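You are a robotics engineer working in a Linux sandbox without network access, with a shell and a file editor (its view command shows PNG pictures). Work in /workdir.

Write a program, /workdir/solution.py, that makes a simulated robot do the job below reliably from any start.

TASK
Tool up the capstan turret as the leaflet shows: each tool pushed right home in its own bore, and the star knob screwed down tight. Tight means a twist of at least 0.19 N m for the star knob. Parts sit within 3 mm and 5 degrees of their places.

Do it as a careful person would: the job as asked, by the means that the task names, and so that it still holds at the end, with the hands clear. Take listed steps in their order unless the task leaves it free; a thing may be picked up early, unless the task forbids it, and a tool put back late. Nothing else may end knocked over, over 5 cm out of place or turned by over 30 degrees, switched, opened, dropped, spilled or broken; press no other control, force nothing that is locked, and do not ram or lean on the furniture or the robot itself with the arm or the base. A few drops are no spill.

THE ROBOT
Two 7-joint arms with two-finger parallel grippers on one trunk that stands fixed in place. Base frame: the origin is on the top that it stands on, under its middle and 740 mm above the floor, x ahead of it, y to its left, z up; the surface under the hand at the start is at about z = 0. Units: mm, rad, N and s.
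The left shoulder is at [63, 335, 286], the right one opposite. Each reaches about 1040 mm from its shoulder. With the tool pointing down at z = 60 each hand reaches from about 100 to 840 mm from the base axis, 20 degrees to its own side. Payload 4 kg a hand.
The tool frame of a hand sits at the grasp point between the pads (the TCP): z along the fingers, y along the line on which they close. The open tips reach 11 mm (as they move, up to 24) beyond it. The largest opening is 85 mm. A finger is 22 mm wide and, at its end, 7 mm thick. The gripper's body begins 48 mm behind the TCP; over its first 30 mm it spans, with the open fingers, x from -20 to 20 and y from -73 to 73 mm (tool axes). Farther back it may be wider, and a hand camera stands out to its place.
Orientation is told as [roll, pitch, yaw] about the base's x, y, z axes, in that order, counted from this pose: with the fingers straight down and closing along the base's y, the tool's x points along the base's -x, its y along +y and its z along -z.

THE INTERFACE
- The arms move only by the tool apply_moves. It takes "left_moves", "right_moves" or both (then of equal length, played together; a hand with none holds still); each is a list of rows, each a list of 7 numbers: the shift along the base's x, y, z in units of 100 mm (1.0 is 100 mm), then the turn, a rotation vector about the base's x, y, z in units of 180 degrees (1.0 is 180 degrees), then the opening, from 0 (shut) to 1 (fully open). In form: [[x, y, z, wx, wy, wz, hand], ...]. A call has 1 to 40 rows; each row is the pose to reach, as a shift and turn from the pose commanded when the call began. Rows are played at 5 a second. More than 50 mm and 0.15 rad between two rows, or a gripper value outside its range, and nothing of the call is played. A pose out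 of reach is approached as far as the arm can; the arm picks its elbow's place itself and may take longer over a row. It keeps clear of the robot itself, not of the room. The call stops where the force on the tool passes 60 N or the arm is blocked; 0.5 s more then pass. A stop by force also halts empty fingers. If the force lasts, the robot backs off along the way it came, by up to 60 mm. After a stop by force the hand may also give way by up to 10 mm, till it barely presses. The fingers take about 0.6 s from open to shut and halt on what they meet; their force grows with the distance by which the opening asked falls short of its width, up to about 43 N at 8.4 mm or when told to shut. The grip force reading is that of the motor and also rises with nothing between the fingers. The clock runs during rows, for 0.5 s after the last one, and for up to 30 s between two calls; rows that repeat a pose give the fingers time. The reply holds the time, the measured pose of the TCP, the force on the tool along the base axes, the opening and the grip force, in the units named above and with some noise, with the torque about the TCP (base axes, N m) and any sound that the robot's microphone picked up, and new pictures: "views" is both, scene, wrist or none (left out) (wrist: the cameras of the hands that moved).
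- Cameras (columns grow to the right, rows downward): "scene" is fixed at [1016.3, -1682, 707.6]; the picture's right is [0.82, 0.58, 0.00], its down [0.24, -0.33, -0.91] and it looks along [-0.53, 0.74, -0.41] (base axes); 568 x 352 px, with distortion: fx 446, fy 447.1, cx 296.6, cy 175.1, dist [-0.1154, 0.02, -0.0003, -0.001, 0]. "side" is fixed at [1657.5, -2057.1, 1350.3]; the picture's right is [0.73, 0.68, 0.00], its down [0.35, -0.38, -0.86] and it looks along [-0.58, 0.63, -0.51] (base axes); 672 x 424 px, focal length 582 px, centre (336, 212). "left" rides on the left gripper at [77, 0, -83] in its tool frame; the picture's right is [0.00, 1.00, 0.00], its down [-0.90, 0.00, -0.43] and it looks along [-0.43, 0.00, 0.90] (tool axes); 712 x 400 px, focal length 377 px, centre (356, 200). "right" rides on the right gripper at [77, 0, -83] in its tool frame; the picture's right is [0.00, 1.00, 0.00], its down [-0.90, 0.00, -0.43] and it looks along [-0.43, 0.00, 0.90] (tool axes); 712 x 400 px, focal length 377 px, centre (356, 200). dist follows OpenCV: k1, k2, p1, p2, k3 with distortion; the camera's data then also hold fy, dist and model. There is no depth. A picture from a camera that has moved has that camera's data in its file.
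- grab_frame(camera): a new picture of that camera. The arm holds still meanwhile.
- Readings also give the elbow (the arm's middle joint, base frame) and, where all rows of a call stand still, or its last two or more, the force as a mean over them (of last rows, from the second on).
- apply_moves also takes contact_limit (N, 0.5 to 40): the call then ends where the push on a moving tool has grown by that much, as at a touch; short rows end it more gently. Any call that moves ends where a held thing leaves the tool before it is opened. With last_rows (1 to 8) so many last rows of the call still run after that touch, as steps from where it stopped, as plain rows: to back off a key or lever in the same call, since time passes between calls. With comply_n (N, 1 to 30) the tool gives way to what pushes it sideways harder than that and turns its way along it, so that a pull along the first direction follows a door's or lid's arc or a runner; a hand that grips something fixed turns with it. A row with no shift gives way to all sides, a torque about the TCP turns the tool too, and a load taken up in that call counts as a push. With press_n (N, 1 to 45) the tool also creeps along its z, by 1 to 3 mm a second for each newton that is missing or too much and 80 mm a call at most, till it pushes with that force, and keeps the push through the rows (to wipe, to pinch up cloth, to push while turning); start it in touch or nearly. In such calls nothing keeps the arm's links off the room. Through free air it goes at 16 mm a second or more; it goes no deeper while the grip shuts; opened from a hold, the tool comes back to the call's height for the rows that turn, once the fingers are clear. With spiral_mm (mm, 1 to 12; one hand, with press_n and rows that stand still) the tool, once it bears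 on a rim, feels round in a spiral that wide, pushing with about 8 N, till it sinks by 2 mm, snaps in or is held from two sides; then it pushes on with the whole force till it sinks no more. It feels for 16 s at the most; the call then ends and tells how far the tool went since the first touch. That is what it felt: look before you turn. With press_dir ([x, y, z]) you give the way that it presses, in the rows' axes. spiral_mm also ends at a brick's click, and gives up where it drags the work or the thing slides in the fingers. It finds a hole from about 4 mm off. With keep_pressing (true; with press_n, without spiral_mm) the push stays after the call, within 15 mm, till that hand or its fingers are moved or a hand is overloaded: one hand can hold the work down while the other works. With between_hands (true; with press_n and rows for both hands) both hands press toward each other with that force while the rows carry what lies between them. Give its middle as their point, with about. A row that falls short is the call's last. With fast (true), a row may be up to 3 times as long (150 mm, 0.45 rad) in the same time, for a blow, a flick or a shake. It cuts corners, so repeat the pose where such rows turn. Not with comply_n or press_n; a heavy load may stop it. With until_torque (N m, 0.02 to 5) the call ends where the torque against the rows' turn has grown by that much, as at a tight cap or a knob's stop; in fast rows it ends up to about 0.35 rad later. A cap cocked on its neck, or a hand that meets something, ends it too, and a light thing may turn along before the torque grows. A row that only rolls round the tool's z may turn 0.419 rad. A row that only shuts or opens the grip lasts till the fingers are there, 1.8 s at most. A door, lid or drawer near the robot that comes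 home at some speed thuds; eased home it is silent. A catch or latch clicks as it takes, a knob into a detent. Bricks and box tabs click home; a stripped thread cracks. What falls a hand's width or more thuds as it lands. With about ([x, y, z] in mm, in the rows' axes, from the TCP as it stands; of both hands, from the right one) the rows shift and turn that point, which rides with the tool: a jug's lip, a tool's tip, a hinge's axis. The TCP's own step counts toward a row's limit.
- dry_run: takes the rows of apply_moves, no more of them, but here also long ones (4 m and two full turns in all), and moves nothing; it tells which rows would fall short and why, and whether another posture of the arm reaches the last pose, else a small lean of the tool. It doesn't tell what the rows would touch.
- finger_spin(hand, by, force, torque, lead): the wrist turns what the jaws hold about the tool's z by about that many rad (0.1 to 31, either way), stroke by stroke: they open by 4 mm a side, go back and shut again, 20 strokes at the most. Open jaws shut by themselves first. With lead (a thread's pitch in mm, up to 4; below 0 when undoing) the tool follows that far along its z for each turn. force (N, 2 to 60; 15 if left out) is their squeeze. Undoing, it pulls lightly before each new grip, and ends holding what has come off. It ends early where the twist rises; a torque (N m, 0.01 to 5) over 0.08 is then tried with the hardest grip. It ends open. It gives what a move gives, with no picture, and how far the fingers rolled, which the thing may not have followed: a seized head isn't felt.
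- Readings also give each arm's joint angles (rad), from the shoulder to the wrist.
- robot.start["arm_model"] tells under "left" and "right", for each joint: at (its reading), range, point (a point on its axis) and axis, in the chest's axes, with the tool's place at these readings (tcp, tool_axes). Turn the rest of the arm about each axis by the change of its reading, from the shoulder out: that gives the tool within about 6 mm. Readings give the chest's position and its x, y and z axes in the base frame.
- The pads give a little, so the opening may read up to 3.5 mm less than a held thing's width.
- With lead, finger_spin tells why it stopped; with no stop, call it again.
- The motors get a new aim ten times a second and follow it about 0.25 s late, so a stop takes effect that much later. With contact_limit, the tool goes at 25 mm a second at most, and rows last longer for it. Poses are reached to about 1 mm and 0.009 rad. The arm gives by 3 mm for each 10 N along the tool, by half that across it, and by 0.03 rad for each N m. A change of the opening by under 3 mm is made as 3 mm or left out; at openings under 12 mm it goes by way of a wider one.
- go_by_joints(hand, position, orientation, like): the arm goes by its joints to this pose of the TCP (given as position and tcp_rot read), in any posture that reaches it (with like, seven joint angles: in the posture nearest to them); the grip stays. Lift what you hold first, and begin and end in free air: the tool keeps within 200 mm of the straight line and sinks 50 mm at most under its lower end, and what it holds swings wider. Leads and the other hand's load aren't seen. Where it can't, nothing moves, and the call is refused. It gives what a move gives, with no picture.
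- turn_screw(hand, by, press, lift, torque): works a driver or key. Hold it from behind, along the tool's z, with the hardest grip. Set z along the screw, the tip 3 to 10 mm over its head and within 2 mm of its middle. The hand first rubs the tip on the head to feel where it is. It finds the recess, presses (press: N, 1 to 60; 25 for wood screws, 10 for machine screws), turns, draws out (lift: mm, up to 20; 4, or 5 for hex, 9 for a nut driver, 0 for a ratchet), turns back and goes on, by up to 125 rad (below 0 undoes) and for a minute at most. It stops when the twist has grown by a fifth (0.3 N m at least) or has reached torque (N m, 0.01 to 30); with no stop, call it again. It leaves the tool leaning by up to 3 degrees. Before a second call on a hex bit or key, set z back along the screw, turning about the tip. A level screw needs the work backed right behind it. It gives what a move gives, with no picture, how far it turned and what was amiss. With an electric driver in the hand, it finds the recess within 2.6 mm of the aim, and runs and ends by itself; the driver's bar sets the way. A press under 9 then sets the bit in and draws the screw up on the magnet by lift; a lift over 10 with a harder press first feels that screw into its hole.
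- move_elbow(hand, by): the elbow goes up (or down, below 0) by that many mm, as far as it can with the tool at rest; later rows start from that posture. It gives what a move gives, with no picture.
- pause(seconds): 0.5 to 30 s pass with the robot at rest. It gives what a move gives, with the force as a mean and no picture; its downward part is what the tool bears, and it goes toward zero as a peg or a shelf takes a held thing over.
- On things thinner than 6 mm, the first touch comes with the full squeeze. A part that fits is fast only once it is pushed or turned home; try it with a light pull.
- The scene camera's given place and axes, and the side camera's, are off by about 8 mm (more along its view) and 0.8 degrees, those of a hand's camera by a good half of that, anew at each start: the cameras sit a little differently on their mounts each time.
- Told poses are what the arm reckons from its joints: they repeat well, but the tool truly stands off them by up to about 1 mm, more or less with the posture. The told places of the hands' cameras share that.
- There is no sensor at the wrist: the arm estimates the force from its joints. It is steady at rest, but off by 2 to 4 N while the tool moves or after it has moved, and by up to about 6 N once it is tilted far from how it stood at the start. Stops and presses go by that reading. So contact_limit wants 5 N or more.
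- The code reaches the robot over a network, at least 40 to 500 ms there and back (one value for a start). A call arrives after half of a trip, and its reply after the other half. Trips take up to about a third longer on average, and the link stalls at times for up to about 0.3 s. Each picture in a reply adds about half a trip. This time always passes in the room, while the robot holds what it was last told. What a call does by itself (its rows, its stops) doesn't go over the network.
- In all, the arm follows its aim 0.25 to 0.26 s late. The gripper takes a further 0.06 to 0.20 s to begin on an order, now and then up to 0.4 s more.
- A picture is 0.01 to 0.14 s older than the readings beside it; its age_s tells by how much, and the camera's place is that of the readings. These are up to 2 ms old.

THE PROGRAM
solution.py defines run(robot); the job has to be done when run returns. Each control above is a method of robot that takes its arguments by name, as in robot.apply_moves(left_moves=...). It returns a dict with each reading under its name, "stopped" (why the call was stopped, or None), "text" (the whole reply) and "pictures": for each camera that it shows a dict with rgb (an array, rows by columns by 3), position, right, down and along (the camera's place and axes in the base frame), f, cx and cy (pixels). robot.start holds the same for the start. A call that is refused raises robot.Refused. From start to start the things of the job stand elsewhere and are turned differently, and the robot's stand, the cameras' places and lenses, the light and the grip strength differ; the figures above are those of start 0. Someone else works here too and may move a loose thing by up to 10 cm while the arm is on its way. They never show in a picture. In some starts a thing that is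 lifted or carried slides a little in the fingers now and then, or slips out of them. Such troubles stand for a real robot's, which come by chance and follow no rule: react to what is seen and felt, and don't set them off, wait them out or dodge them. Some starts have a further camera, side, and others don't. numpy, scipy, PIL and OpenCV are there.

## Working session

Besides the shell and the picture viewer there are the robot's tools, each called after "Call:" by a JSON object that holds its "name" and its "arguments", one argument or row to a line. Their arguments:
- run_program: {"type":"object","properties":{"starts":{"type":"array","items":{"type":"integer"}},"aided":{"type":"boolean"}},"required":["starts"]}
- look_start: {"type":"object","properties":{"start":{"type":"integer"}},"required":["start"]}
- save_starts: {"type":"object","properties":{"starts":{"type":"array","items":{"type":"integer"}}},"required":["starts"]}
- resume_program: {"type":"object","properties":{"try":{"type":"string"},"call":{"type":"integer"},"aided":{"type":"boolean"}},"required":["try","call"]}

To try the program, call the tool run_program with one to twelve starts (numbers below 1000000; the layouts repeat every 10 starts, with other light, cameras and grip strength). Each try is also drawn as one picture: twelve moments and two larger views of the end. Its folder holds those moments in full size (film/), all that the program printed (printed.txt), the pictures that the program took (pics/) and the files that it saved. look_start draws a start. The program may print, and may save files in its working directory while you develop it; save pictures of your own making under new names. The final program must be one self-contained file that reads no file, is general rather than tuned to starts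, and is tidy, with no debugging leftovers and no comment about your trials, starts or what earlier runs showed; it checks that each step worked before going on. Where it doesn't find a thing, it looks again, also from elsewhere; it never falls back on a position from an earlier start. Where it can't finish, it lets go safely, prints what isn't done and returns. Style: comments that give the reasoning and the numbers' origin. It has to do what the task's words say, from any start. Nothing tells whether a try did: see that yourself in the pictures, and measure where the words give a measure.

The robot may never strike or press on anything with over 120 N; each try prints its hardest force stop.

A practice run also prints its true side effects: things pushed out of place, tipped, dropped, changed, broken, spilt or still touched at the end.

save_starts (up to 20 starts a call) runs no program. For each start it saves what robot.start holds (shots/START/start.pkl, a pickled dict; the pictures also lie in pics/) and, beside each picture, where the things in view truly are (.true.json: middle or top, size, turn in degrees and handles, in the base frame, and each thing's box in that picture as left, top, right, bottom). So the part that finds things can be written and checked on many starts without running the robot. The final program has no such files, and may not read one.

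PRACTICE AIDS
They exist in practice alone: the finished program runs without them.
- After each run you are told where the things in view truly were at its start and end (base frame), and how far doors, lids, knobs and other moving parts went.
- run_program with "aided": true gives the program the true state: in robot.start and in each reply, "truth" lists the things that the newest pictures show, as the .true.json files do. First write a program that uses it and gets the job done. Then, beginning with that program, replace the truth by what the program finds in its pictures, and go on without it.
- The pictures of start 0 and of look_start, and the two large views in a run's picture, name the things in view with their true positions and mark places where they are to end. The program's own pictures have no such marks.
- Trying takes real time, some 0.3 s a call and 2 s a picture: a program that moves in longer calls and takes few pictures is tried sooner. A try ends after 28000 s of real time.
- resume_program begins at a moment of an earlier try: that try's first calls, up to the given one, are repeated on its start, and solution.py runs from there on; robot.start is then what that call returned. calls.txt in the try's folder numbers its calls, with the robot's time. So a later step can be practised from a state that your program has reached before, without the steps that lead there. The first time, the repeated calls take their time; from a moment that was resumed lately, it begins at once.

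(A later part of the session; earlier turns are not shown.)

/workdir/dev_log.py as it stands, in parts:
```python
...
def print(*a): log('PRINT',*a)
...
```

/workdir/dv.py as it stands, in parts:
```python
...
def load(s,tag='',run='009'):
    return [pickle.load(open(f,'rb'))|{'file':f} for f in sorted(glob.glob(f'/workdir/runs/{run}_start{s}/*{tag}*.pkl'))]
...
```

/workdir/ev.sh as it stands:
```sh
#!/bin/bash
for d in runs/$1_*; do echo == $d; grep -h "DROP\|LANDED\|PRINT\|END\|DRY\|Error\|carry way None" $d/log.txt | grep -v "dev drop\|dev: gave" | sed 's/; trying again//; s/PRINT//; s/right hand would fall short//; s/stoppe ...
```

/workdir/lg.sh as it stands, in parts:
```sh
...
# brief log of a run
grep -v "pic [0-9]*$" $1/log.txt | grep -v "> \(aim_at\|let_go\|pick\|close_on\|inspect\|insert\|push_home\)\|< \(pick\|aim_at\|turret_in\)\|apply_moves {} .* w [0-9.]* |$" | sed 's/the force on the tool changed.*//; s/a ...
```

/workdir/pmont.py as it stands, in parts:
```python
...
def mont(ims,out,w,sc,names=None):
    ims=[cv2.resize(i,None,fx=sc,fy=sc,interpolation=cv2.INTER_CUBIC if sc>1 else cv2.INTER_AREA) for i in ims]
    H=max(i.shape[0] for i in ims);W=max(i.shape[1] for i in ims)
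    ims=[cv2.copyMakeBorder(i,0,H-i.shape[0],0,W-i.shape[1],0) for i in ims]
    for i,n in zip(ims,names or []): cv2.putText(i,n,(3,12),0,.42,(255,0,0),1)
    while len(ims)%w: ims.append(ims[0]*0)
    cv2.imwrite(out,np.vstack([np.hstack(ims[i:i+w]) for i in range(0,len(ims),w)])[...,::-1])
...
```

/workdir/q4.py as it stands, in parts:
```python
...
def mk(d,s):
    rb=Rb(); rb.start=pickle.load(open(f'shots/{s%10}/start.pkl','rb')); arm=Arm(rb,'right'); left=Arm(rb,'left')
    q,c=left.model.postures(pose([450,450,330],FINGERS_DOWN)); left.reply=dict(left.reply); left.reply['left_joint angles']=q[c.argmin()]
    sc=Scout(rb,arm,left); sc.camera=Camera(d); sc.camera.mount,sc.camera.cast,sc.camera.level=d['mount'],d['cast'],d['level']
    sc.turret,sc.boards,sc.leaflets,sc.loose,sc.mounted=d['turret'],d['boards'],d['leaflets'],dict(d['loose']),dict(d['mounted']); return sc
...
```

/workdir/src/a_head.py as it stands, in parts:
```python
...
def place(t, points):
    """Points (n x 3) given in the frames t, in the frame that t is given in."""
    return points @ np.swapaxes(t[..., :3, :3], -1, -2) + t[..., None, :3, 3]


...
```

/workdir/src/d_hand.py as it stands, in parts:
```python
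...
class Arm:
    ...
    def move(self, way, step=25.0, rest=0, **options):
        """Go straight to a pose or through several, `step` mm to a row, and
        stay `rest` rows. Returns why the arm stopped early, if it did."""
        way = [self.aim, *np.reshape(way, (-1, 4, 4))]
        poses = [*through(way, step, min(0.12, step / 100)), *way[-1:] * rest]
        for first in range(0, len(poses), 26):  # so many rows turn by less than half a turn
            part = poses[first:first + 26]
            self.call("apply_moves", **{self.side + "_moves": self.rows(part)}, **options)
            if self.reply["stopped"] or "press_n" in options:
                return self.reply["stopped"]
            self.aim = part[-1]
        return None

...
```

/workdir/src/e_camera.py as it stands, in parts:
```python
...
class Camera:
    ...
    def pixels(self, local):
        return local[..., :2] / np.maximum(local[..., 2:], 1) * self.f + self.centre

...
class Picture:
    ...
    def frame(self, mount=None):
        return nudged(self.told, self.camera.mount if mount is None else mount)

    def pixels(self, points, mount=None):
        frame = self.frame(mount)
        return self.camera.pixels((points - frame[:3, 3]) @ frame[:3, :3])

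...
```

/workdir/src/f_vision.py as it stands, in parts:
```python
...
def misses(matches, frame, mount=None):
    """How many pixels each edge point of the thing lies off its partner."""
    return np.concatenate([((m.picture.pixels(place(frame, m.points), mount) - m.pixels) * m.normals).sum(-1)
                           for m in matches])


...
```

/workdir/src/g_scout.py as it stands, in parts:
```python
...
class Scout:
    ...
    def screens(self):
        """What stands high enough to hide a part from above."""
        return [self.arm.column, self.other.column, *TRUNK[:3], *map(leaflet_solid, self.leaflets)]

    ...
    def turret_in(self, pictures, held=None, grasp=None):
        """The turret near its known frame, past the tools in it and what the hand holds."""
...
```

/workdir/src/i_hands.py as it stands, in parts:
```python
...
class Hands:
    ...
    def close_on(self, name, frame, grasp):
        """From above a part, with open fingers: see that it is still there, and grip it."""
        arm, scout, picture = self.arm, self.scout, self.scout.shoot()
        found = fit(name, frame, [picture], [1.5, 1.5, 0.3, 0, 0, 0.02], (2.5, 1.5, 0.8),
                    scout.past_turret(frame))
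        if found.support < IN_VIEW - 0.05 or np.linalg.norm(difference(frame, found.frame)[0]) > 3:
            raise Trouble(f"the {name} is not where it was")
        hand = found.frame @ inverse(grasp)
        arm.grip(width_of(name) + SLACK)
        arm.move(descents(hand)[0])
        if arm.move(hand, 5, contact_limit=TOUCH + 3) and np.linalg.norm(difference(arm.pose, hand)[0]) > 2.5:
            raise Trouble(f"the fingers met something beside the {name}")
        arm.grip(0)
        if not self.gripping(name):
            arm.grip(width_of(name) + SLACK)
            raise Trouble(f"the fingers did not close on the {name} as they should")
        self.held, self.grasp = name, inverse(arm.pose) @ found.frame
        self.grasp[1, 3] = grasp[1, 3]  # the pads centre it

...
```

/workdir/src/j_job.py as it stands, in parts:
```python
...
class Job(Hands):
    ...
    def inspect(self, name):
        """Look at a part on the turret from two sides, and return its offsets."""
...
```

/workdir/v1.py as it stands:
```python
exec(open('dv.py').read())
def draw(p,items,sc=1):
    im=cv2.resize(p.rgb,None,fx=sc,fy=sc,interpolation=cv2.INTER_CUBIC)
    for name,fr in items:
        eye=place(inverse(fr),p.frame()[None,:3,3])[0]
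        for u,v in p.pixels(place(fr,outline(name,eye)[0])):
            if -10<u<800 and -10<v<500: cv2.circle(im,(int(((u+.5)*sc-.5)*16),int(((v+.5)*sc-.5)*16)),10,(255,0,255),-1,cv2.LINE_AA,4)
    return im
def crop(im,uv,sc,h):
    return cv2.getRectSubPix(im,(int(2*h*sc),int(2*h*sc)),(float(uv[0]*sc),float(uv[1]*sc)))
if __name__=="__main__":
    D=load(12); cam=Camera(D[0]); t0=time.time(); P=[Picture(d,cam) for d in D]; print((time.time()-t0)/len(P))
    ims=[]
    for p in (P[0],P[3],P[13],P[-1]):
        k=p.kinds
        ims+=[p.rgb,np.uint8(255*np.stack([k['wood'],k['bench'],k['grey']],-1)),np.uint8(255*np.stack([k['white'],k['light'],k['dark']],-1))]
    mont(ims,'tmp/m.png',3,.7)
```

View /workdir/tmp/m.png

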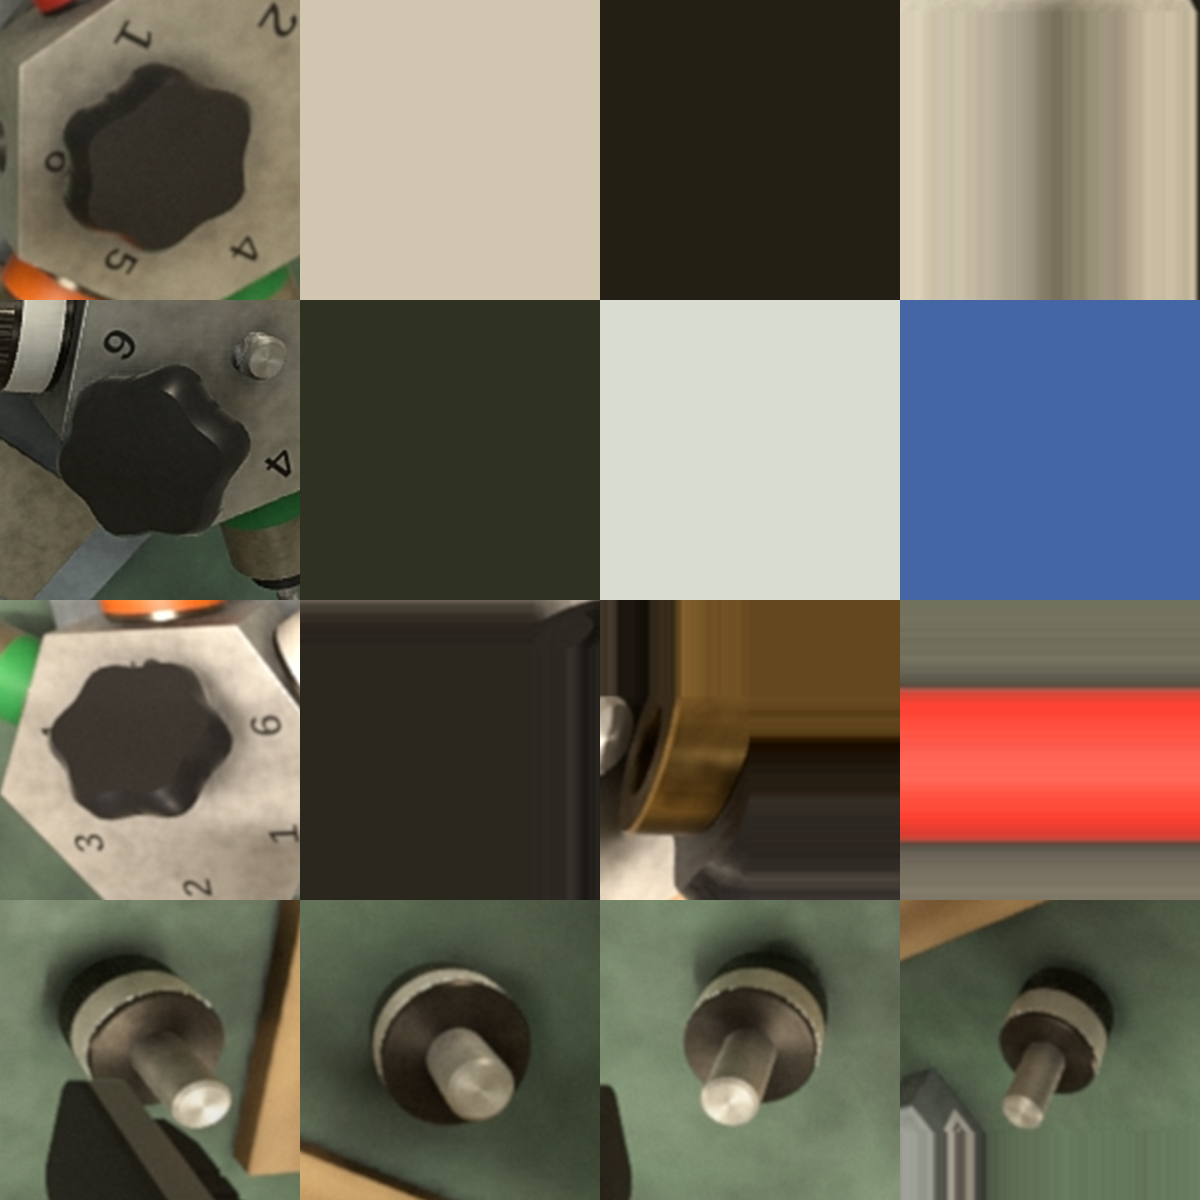

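```bash
cd /workdir && grep -h "< turret_in" runs/019_start28/log.txt | sed 's/< turret_in Fit//; s/cpu.*//; s/rpy.*\( [-0-9.]*\)\])/\1/' | tr -s ' ' | paste - - - | head -12; grep -h "mount \[" runs/019_*/log.txt | cut -c1-140; awk '($1>1595 && $1<1790)' runs/019_start21/log.txt | grep -v "pic [0-9]*$\|let_go\|apply_moves {} " | sed 's/apply_moves//; s/contact_limit/cl/; s/ cpu [0-9.]*$//; s/stopped in row/ST/; s/(right hand).*//' | tr -s ' ' | cut -c1-170
```

```text
 217.1 (0.74 [ 285.1 -283.6 -0.2] 93.4 	 311.2 (0.59 [ 284.7 -283.2 -1. ] 93.3 	 335.5 (0.70 [ 284.3 -282.5 -1.3] 93.3 
 526.8 (0.81 [ 284.9 -284.1 -1.9] 93.3 	 559.0 (0.51 [ 284.9 -284.6 -0.1] 93.4 	 741.5 (0.49 [ 284.9 -283.4 -1.1] 93.4 
 762.3 (0.74 [ 284.8 -282.8 -1.7] 93.5 	 886.5 (0.67 [ 284.4 -283.2 -1.5] 93.4 	 914.1 (0.20 [ 284.5 -282.7 -1.8] 93.6 
 931.4 (0.73 [ 284.6 -282.7 -1.3] 93.5 	1243.3 (0.63 [ 285.2 -284.1 -1.7] 93.6 	1274.3 (0.39 [ 285.6 -284.2 -1.6] 93.5 
1288.3 (0.74 [ 285.3 -284.2 0. ] 93.4 	1297.3 (0.44 [ 284.9 -284.2 0.6] 93.4 	1354.0 (0.69 [ 285.1 -282.9 -0.2] 93.2 
1372.5 (0.37 [ 285.7 -284. -1.3] 93.5 	1385.6 (0.71 [ 285.2 -283.5 -0.4] 93.8 	1397.7 (0.38 [ 285.7 -283.9 -1.4] 93.6 
1410.8 (0.72 [ 285.1 -283.9 -0.7] 93.7 	1422.8 (0.36 [ 285.7 -284.2 -1.4] 93.5 	1435.9 (0.68 [ 285.1 -283.6 -0.5] 93.8 
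1448.1 (0.38 [ 285.6 -284. -1.2] 93.6 	1461.2 (0.73 [ 285. -283.8 -0.4] 93.7 	2123.2 (0.71 [ 285.7 -283.2 -0.1] 93.3 
 142.3 turret [ 222.6 -708.7    0. ] rpy[-0.  -0.  96.7] mount [ 1.28  5.14  8.34 -0.02  1.1  -0.79] boards ['[ 260.6 -986.6   -0. ] rpy[ 0.
 125.5 turret [ 244.2 -661.3   -0. ] rpy[ 0.   0.  86.4] mount [ 3.51  2.29  1.09  0.14 -0.36  0.57] boards ['[ 283.7 -970.4   -0. ] rpy[  0
 119.6 turret [ 244.8 -664.3   -0. ] rpy[ 0.   0.  93.7] mount [ 1.85 -1.34 -3.49  0.26 -0.15 -0.22] boards ['[ 291.8 -358.8   -0. ] rpy[ 0.
 140.3 turret [ 198.9 -300.9   -0. ] rpy[ 0.  -0.  88.5] mount [  1.08  -1.38 -11.72  -0.4    0.14  -0.76] boards ['[ 237.7 -631.2   -0. ] r
1601.1 {'cl': 14.0} p [ 262.8 -489.6 83.8] F [-0.6 -0.9 -0.2] T [ 0.28 0.36 -0.18] w 29.2 |
1610.9 {'cl': 14.0} p [ 98.8 -634.8 83.3] F [-1. -0.2 -0.9] T [0.13 0.2 0.09] w 29.2 |
1613.5 {'cl': 14.0} p [ 113.4 -663. 76.7] F [-0.8 -0.3 -1.4] T [0.35 0.06 0.14] w 29.2 |
1613.5 > aim_at [ 176.1 -689.4 63.4] rpy[ -0. -0. 156.7]
1613.5 pic 138 TRUTH ('capstan ', [220.0, -685.0, 49.0], 97.0) ('tap hold', [111.0, -663.0, 61.0], 157.0)
1613.5 < held_part Fit(0.49 [20.8 -0.1 15.7] rpy[179.8 6.1 179.9])
1613.5 < turret_in Fit(0.68 [ 222.5 -708.7 -0.3] rpy[-0. -0. 96.7])
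1613.5 < aim_at [ 176.1 -689.4 63.4] rpy[ -0. -0. 156.7]
1620.1 {'cl': 8.0} p [ 140.1 -673.1 76.2] F [-0.7 0. -2.8] T [0.26 0.12 0.12] w 29.2 |
1620.1 > push_home [ 176.1 -689.4 63.4] rpy[ -0. -0. 156.7]
1621.7 {'cl': 11.0} p [ 141.7 -673.7 76.9] F [-0.7 0.4 -0.8] T [0.29 0.17 0.11] w 29.2 | ST 4 
1624.6 {'cl': 9.0} p [ 141.7 -673.7 76.9] F [-0.7 -1.2 -0.6] T [0.48 0.22 0.14] w 29.2 | ST 10 
1629.0 > inspect tap holder
1642.8 < turret_in Fit(0.81 [ 222.8 -708.7 0.1] rpy[-0. -0. 96.8])
1642.8 < mounted_part [0.444, '[33.6 57.9 62.6] rpy[-0. 0.6 60. ]']
1642.8 < inspect [16.927, -0.0]
1642.8 > take_hold tap holder [ 176.8 -688.9 62.9] rpy[ -0. 0.6 156.8]
1660.3 < begin Plan(grasp [20. 0. 7.3] rpy[-0. 0. 0.] goal [ 176.8 -688.9 62.9] rpy[ -0. 0.6 156.8])
1660.3 > close_on tap holder [ 161.3 -682.2 62.7] rpy[ -0. 0.6 156.8] [20. 0. 7.3] rpy[180. 0. 180.]
1667.8 {'cl': 10.0} p [ 143.7 -674.2 68.5] F [-2.5 -1.3 1.7] T [ 0.38 -0.29 0.12] w 39.8 |
1670.2 > push_home [ 176.8 -688.9 62.9] rpy[ -0. 0.6 156.8]
1671.7 {'cl': 11.0} p [ 143.9 -675.3 69.4] F [-0.6 -1.9 2.4] T [ 0.12 -0.06 0.06] w 29.2 | ST 3 
1674.5 {'cl': 9.0} p [ 144. -675.3 69.3] F [-2.2 -3.1 1.8] T [ 0.16 -0.14 -0.22] w 29.2 | ST 11 
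1678.9 > inspect tap holder
1693.9 < turret_in Fit(0.81 [ 222.7 -708.4 -0.4] rpy[-0. -0. 96.5])
1693.9 < mounted_part [0.388, '[33.1 57.9 62.7] rpy[ 0. 0.9 60.6]']
1693.9 PRINT the tap holder is not in its place; trying again
1693.9 > recover
1696.9 > fit_tool tap holder
1696.9 > locate tap holder
1711.2 < study [ 162.1 -682.3 62.5] rpy[ -2.3 4.5 157. ]
1711.2 < caught True
1711.2 > inspect tap holder
1718.9 < turret_in Fit(0.78 [ 222.5 -708.9 -0.1] rpy[-0. -0. 96.6])
1718.9 < mounted_part [0.488, '[33.4 57.4 62. ] rpy[-0. 1.5 59.8]']
1718.9 < inspect [16.423, -0.0]
1718.9 > take_hold tap holder [ 176.6 -688.9 62.3] rpy[ -0. 1.5 156.5]
1733.5 < begin Plan(grasp [20. 0. 7.3] rpy[-0. 0. -0.] goal [ 176.6 -688.9 62.3] rpy[ -0. 1.5 156.5])
1733.5 > close_on tap holder [ 161.6 -682.4 61.9] rpy[ -0. 1.5 156.5] [20. 0. 7.3] rpy[180. 0. 180.]
1741.0 {'cl': 10.0} p [ 143.7 -675.1 67.7] F [-1.9 -1.4 3. ] T [ 0.33 -0.05 0.14] w 39.4 |
1743.2 > push_home [ 176.6 -688.9 62.3] rpy[ -0. 1.5 156.5]
1744.9 {'cl': 11.0} p [ 145.6 -675.7 68.5] F [ 1.2 -0.5 1.9] T [0.26 0.58 0.1 ] w 29.2 | ST 5 
1747.4 {'cl': 9.0} p [ 145.7 -675.9 68.6] F [-2.4 -0.3 2.7] T [ 0.23 -0.06 0.04] w 29.2 | ST 9 
1751.5 > inspect tap holder
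1766.6 < turret_in Fit(0.80 [ 222.8 -708.5 -0.5] rpy[-0. -0. 96.6])
1766.6 < mounted_part [0.54, '[32.1 56.1 62.9] rpy[ 0. 1.8 60. ]']
1766.6 < inspect [14.583, 0.0]
1766.6 > take_hold tap holder [ 176.8 -688.9 62.8] rpy[ 0. 1.8 156.6]
1776.3 < begin Plan(grasp [20. 0. 7.3] rpy[ 0. 0. -0.] goal [ 176.8 -688.9 62.8] rpy[ 0. 1.8 156.6])
1776.3 > close_on tap holder [ 163.5 -683.1 62.4] rpy[ 0. 1.8 156.6] [20. 0. 7.3] rpy[-180. 0. -180.]
1783.8 {'cl': 10.0} p [ 145.8 -675.2 68.3] F [-1.2 -2.7 1.9] T [0.55 0.07 0.05] w 38.6 |
1786.2 > push_home [ 176.8 -688.9 62.8] rpy[ 0. 1.8 156.6]
1787.7 {'cl': 11.0} p [ 147.1 -676.3 69. ] F [-2.1 -2.3 2.1] T [ 0.25 -0.2 -0.19] w 29.2 | ST 4 
```

```bash
cd /workdir && awk '($1>903 && $1<915)||($1>1262 && $1<1298)' runs/019_start28/log.txt | grep pic | tr -s ' \n' ' '; cat > tmp/t.py <<'EOF'
exec(open('q4.py').read().rsplit("if __name__",1)[0])
ims=[]
fs=sorted(glob.glob('runs/019_start28/*inspect.pkl'))
for f in fs[:16]:
    d=pickle.load(open(f,'rb')); sc=mk(d,28); p=Picture(d,sc.camera,sc.screens()); sc.turret[2,3]=0
    r=sc.turret_in([p]); m=r.matches[0]; im=p.rgb.copy(); e=misses(r.matches,r.frame)
    for (u,v),c,x in zip(p.pixels(place(r.frame,m.points)),m.clear,e): cv2.circle(im,(int(u),int(v)),2,(0,255,0) if c/(1+(x/1.3)**4)>.5 else (255,0,0),-1)
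    print(f[-15:],'%.2f'%r.support,len(m.points),r.frame[:3,3])
    if r.support<.6: ims.append(im)
mont(ims[:4],'tmp/m.png',2,1)
EOF
python tmp/t.py
```

```text
 910.1 pic 66 914.1 pic 67 1266.1 pic 94 1274.3 pic 95 1278.2 pic 96 1288.3 pic 97 1292.8 pic 98 1297.3 pic 99 025_inspect.pkl 0.70 77 [ 284.99 -282.05   -1.42]
026_inspect.pkl 0.79 91 [ 284.13 -282.56   -1.31]
040_inspect.pkl 0.64 86 [ 284.03 -284.29   -1.55]
041_inspect.pkl 0.78 119 [ 285.36 -284.97   -0.63]
055_inspect.pkl 0.73 86 [ 284.72 -282.49   -1.35]
056_inspect.pkl 0.77 83 [ 286.09 -282.61   -0.83]
066_inspect.pkl 0.85 63 [ 284.78 -282.59   -0.85]
067_inspect.pkl 0.88 51 [ 285.22 -284.83   -0.65]
094_inspect.pkl 0.77 69 [ 283.73 -284.04   -1.26]
095_inspect.pkl 0.82 97 [ 285.61 -284.25   -0.73]
098_inspect.pkl 0.82 96 [ 284.26 -282.54   -0.72]
099_inspect.pkl 0.89 50 [ 285.37 -284.85   -0.72]
103_inspect.pkl 0.86 74 [ 283.98 -282.94   -0.79]
104_inspect.pkl 0.71 113 [ 285.6  -283.61    0.11]
105_inspect.pkl 0.77 71 [ 283.8  -284.07   -1.28]
106_inspect.pkl 0.82 97 [ 285.73 -284.06   -0.75]Traceback (most recent call last):
  File "/workdir/tmp/t.py", line 10, in <module>
    mont(ims[:4],'tmp/m.png',2,1)
    ~~~~^^^^^^^^^^^^^^^^^^^^^^^^^
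  File "/workdir/pmont.py", line 4, in mont
    H=max(i.shape[0] for i in ims);W=max(i.shape[1] for i in ims)
ValueError: max() iterable argument is empty
```

View /workdir/tmp/m.png

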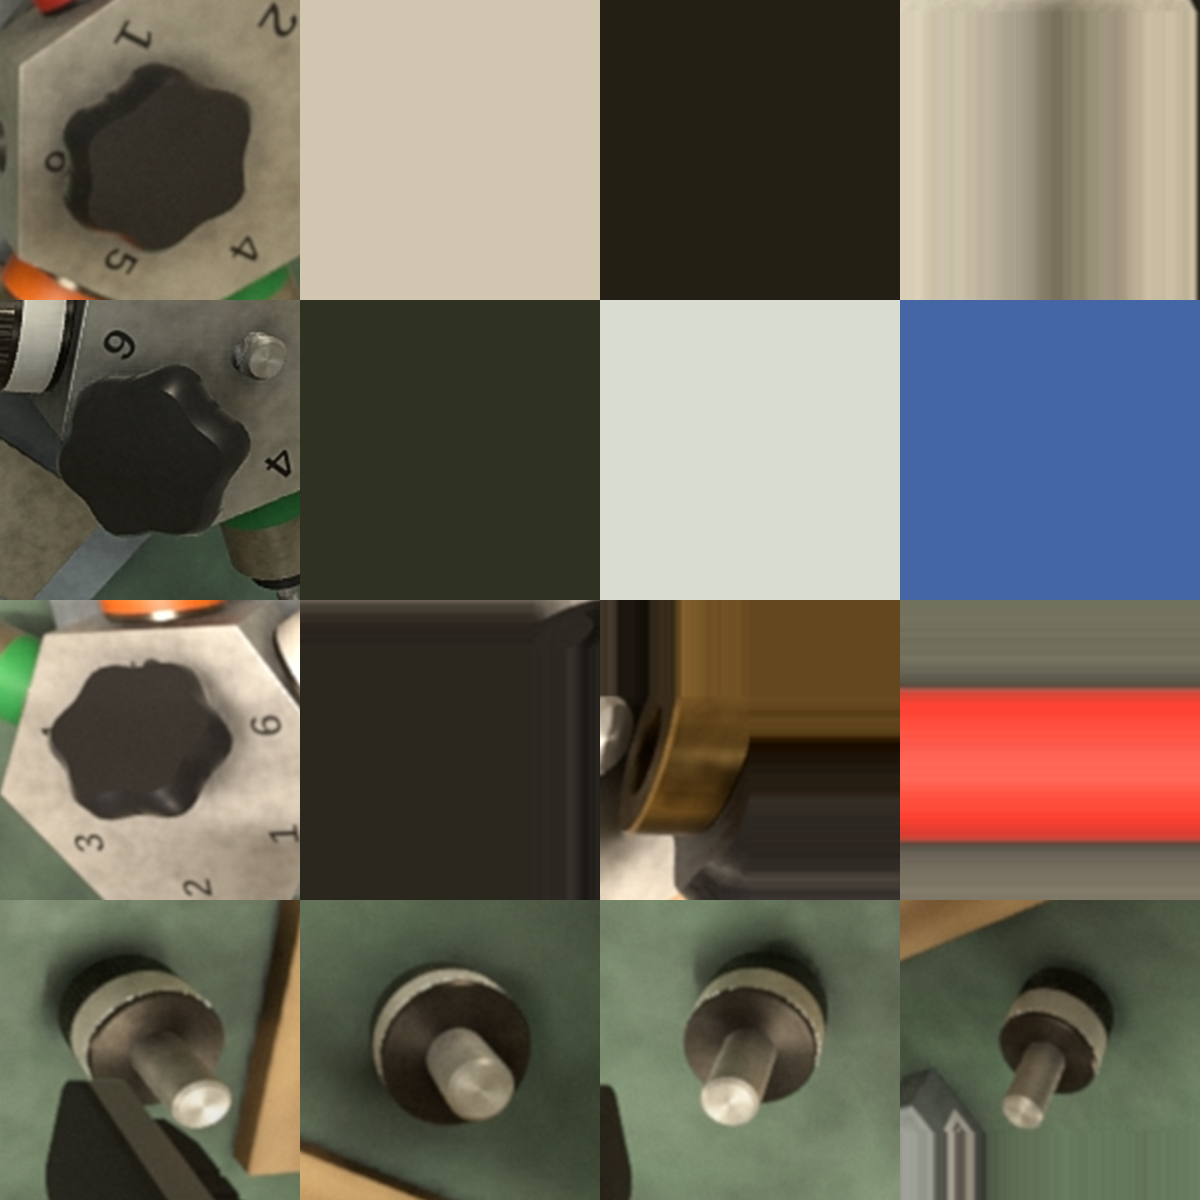

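```bash
cd /workdir && wc -l src/*.py && cat src/a_head.py src/c_world.py
```

```text
   159 src/a_head.py
    87 src/b_kin.py
   134 src/c_world.py
   161 src/d_hand.py
   162 src/e_camera.py
   364 src/f_vision.py
   355 src/g_scout.py
   258 src/h_plan.py
   175 src/i_hands.py
   315 src/j_job.py
  2170 total
"""Tool up the capstan turret: six tools into their bores, then the star knob.

Units are mm, rad and N, in the robot's base frame unless said otherwise.
"""
from collections import namedtuple
from functools import cached_property

import cv2
import numpy as np
from scipy.ndimage import maximum_filter1d
from scipy.spatial.transform import Rotation

X, Y, Z = np.eye(3)

# ------------------------------------------------------------------ the parts
# All sizes are measured on the parts in close, calibrated pictures.

TURRET, KNOB, BOARD, LEAFLET = "turret", "star knob", "board", "leaflet"
OVERTURNED = "star knob on its back"

# The turret's frame: origin on the bench under the stud, x along the slide
# toward its brass plate.
HEX_FLAT, HEX_TOP = 50.0, 88.0  # half across the flats, and its height
HEX_EDGE = (49.7, 87.6)  # the same for the chamfered edge that shows in pictures
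BORE_Z, STUD_R, STUD_TOP = 64.0, 6.0, 98.0
SLIDE = (-79.6, 129.2, 57.5, 25.0)  # from x, to x, half width, top
PLATE = (70.5, 125.9, 33.5, 29.5)
THREAD_PITCH = 2.0

# A tool is turned about one axis. s runs along it from the shoulder (the face
# that meets the turret) toward the working end; all have the same shank and,
# just behind the shoulder, a coloured band that stands a little proud.
SHANK_LENGTH, SHANK_R, BAND, BAND_PROUD = 28.0, 7.9, (3.0, 15.2), 0.4
Tool = namedtuple("Tool", "bore colour radius body nose")
# bore: its number on the turret, as the leaflet has it. body: where the plain
# cylinder ends. nose: the pieces beyond that, as (s from, r from, s to, r to).
KNURLER = "knurling head"
TOOLS = {
    "stock stop": Tool(1, "red", 12.7, 40, [(40, 5.6, 54, 5.6), (54, 8.9, 62, 8.9)]),
    "countersink": Tool(2, "yellow", 13.5, 34, [(34, 4.7, 42, 4.7), (44, 10.5, 58, 1)]),
    "drill chuck": Tool(3, "blue", 16.5, 36, [(36, 15.7, 50, 6.7), (50, 2.7, 62, 1)]),
    "tap holder": Tool(4, "green", 14.5, 38, [(38, 9.3, 46, 9.3), (46, 3, 74, 3)]),
    KNURLER: Tool(5, "orange", 18.6, 31.7, []),
    "die holder": Tool(6, "white", 20.5, 30, [(30, 11.9, 34, 11.9)]),
}
# The knurler's two wheels sit at +-y of its frame; the leaflet shows them level.
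WHEEL, WHEEL_OFFSET = (34.4, 7.0, 42.9, 7.0), 11.0

# The knob's frame: origin under its hub, z up, x through a hollow of the star.
KNOB_TOP, STAR_FOOT, HUB_R, STAR_FLATS = 26.0, 10.0, 13.0, 45.0
# Between that frame and the one that stands upright when the knob lies on its back, either way.
FLIP = np.array([[1, 0, 0, 0], [0, -1, 0, 0], [0, 0, -1, KNOB_TOP], [0, 0, 0, 1]])
# The star's radius waves six times round. Its side bulges as half an ellipse
# (out, up) about its middle height; its flat top is a little smaller.
STAR_MEAN, STAR_WAVE, STAR_MIDDLE, STAR_SIDE, STAR_TOP_SHARE = 23.3, 1.7, 18.0, (3.7, 8.0), 0.88
STAR_R = STAR_MEAN + STAR_WAVE

BOARD_HALF, BOARD_TOP = (110.0, 140.0), 12.0
LEAFLET_HALF, LEAFLET_FOOT, LEAFLET_TOP, LEAFLET_LEAN = 210.0, 5.5, 265.0, 0.53


class Trouble(Exception):
    """A step did not work; the text says why."""


# ------------------------------------------------------------------- geometry

def unit(v):
    v = np.asarray(v, float)
    return v / np.linalg.norm(v, axis=-1, keepdims=True)


def turn(vector):
    """Rotation matrices for rotation vectors of any leading shape."""
    vector = np.asarray(vector, float)
    flat = Rotation.from_rotvec(vector.reshape(-1, 3)).as_matrix()
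    return flat.reshape(vector.shape[:-1] + (3, 3))


def about(axis, angle):
    """Rotation matrices about a unit axis, for angles of any shape."""
    k = np.cross(np.eye(3), axis)
    angle = np.asarray(angle, float)[..., None, None]
    return np.eye(3) + np.sin(angle) * k + (1 - np.cos(angle)) * (k @ k)


def heading(angle):
    """Level unit vectors at these angles from the x axis."""
    angle = np.asarray(angle, float)
    return np.stack([np.cos(angle), np.sin(angle), 0 * angle], -1)


def wrap(angle, period=2 * np.pi):
    return (angle + period / 2) % period - period / 2


def pose(position=(0, 0, 0), axes=np.eye(3)):
    """4 x 4 transforms from positions and axes (either may be a batch)."""
    position, axes = np.asarray(position, float), np.asarray(axes, float)
    shape = np.broadcast_shapes(position.shape[:-1], axes.shape[:-2])
    t = np.zeros(shape + (4, 4))
    t[..., :3, :3], t[..., :3, 3], t[..., 3, 3] = axes, position, 1
    return t


def inverse(t):
    back = np.swapaxes(t[..., :3, :3], -1, -2)
    return pose(-(back @ t[..., :3, 3:])[..., 0], back)


def shifted(t, by):
    return pose(t[..., :3, 3] + by, t[..., :3, :3])


def nudged(t, by):
    """A frame shifted and turned a little along and about its own axes."""
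    return t @ pose(by[:3], turn(by[3:]))


def grid(xs, ys, zs):
    return np.stack(np.meshgrid(xs, ys, zs), -1).reshape(-1, 3).astype(float)


def place(t, points):
    """Points (n x 3) given in the frames t, in the frame that t is given in."""
    return points @ np.swapaxes(t[..., :3, :3], -1, -2) + t[..., None, :3, 3]


def difference(a, b):
    """The shift and the rotation vector that lead from pose a to pose b."""
    spin = Rotation.from_matrix(b[:3, :3] @ a[:3, :3].T).as_rotvec()
    return b[:3, 3] - a[:3, 3], spin


def between(a, b, step, angle):
    """Poses on the straight way from a to b, no farther apart than given."""
    shift, spin = difference(a, b)
    n = int(max(np.linalg.norm(shift) / step, np.linalg.norm(spin) / angle)) + 1
    t = np.arange(1, n + 1)[:, None] / n
    return pose(a[:3, 3] + t * shift, turn(t * spin) @ a[:3, :3])


def through(way, step, angle):
    return np.concatenate([between(a, b, step, angle) for a, b in zip(way, way[1:])])


def along(origin, axis):
    """The frame of a lying tool: x along its axis, y level."""
    side = unit(np.cross(Z, axis))
    return pose(origin, np.stack([unit(axis), side, np.cross(unit(axis), side)], -1))


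def seat(turret, name):
    """The frame of this tool when it is home. The bores count clockwise, and
    bore 5 looks along the slide, toward the plate."""
    angle = (5 - TOOLS[name].bore) * np.pi / 3
    return turret @ pose(HEX_FLAT * heading(angle) + BORE_Z * Z, about(Z, angle))


# ------------------------------------------------------------------ obstacles
# What stands still is made of boxes and rods, what moves of balls (x, y, z, r).

class Box:
    def __init__(self, frame, low, high):
        self.frame = frame @ pose((np.array(low) + high) / 2)
        self.half = (np.array(high, float) - low) / 2
        self.centre = self.frame[:3, 3]
        self.tall = self.centre[2] + np.abs(self.frame[2, :3]) @ self.half > 200

    def distance(self, points):
        d = np.abs((points - self.centre) @ self.frame[:3, :3]) - self.half
        return np.linalg.norm(np.maximum(d, 0), axis=-1) + np.minimum(d.max(-1), 0)


class Rod:
    def __init__(self, a, b, radius):
        self.centre, self.axis = np.add(a, b) / 2, unit(np.subtract(b, a))
        self.half, self.radius = np.linalg.norm(np.subtract(b, a)) / 2, radius
        self.tall = max(a[2], b[2]) > 200

    def distance(self, points):
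        v = points - self.centre
        s = v @ self.axis
        off = np.sqrt(np.maximum((v * v).sum(-1) - s * s, 0)) - self.radius
        end = np.abs(s) - self.half
        return np.hypot(np.maximum(off, 0), np.maximum(end, 0)) + np.minimum(np.maximum(off, end), 0)


def clearance(solids, frames, balls, enough=40.0):
    """For each frame, the least gap between the balls that ride with it and
    the solids. Gaps beyond `enough` aren't told apart."""
    points = place(frames, balls[:, :3])
    flat = points.reshape(-1, *points.shape[-2:])
    middle = flat.mean(1)
    extent = (np.linalg.norm(flat[0] - middle[0], axis=1) + balls[:, 3]).max()
    gap = np.full(len(flat), enough)
    for solid in solids:
        near = solid.distance(middle) < extent + enough
        if near.any():
            gap[near] = np.minimum(gap[near], (solid.distance(flat[near]) - balls[:, 3]).min(-1))
    return gap.reshape(points.shape[:-2])


def finger_tip(width):
    """How far the tips reach beyond the TCP: 11 mm open and 24 mm shut, on the
    arc of the fingers' 57 mm links."""
    return 24 - 0.93 * (57 - np.sqrt(57 ** 2 - (width / 2 - 5) ** 2))


def hand_balls(width):
    """The hand at this opening, in its tool frame, as measured in pictures
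    that the other hand took of it."""
    tip, balls = finger_tip(width), []
    for side in (-1, 1):
        # The pads are 22 x 38 mm and 7 mm thick; 8 mm up, their backs begin.
        for back, thick in ((1, 7), (5, 7), (10, 13), (17, 13), (24, 14), (31, 14), (38, 15)):
            balls += [(x, side * (width / 2 + y), tip - back, 1)
                      for x in (-10, -5, 0, 5, 10) for y in (1, thick - 1)]
        knuckle = np.array([width / 2 + 21, tip - 48])
        elbow = np.array([56 + 0.1 * width, -66 - 0.22 * width])
        for y, z in [*np.linspace(knuckle, elbow, 4), (width / 2 + 6, tip - 52)]:
            balls += [(x, side * y, z, 10) for x in (-8, 8)]
        balls += [(0, side * 22, -72, 22), (79, side * 9, -100, 20), (62, side * 25, -152, 24)]
    balls += [(0, 0, z, 40) for z in (-125, -160, -200, -240)]
    balls += [(-43, 0, -96, 20), (-43, 0, -112, 20), (52, 0, -117, 12)]
    return np.array(balls, float)


def profile(name):
    """All pieces of a tool as (s from, r from, s to, r to)."""
    tool = TOOLS[name]
    wheels = [(32, 18, 46, 18)] if name == KNURLER else []
    return [(-SHANK_LENGTH, SHANK_R, 0, SHANK_R), (0, tool.radius, tool.body, tool.radius),
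            *tool.nose, *wheels]


def middle(name, frame):
    return place(frame, (9 * X if name in TOOLS else STAR_MIDDLE * Z)[None])[0]


def part_solids(name, frame):
    if name == KNOB:
        return [Rod(*place(frame, np.outer(z, Z)), r)
                for z, r in (((0, STAR_FOOT), HUB_R), ((STAR_FOOT, KNOB_TOP), STAR_R))]
    return [Rod(*place(frame, np.outer((s0, s1), X)), max(r0, r1)) for s0, r0, s1, r1 in profile(name)]


def part_balls(name):
    """A carried part in its own frame: rings of points round its pieces."""
    ring = heading(np.arange(12) * np.pi / 6)
    if name == KNOB:
        points = [ring * r + z * Z for z, r in ((0, HUB_R), (STAR_FOOT, STAR_R), (KNOB_TOP, STAR_R))]
    else:
        points = [np.roll(ring, 1, axis=1) * r + s * X for s0, r0, s1, r1 in profile(name)
                  for s, r in np.linspace((s0, r0), (s1, r1), 3)]
    return np.pad(np.vstack(points), ((0, 0), (0, 1)))


def carried(balls, frame):
    """Balls of a part that sits at this frame in the hand, in the tool frame."""
    return np.column_stack([place(frame, balls[:, :3]), balls[:, 3]])


def turret_solids(turret):
    corner = HEX_FLAT * np.tan(np.pi / 6)
    solids = [Box(turret @ pose(axes=about(Z, k * np.pi / 3)),
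                  (-HEX_FLAT, -corner, 0), (HEX_FLAT, corner, HEX_TOP)) for k in range(3)]
    solids += [Box(turret, (x0, -half, 0), (x1, half, top)) for x0, x1, half, top in (SLIDE, PLATE)]
    return solids + [Rod(*place(turret, np.outer((HEX_TOP, STUD_TOP), Z)), STUD_R)]


def leaflet_solid(leaflet):
    """The leaflet's frame is at the middle of its foot, x toward the reader."""
    slant = LEAFLET_TOP / np.cos(LEAFLET_LEAN)
    return Box(leaflet @ pose(LEAFLET_FOOT * Z, about(Y, -LEAFLET_LEAN)),
               (-150, -LEAFLET_HALF, -50), (0, LEAFLET_HALF, slant))


BENCH = Box(pose(), (-2000, -2000, -500), (2000, 2000, 0))
# The robot's own camera mast, and all behind it that no link needs to go into.
TRUNK = [Rod((0, 0, 0), (0, 0, 75), 50), Box(pose(), (-115, -30, 70), (80, 30, 110)),
         Rod((-25, 0, 150), (-170, 0, 1000), 55), Box(pose(), (-600, -2000, 0), (-230, 2000, 2000))]
LINK_R = 48.0


def arm_balls(joints):
    """Balls along upper arm and forearm, from the places of the joints."""
    t = np.linspace(0, 1, 7)[:, None]
    links = [joints[..., a, None, :] * (1 - t) + joints[..., b, None, :] * t
             for a, b in ((2, 3), (3, 5), (5, 6))]
    return np.concatenate(links, -2)
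```

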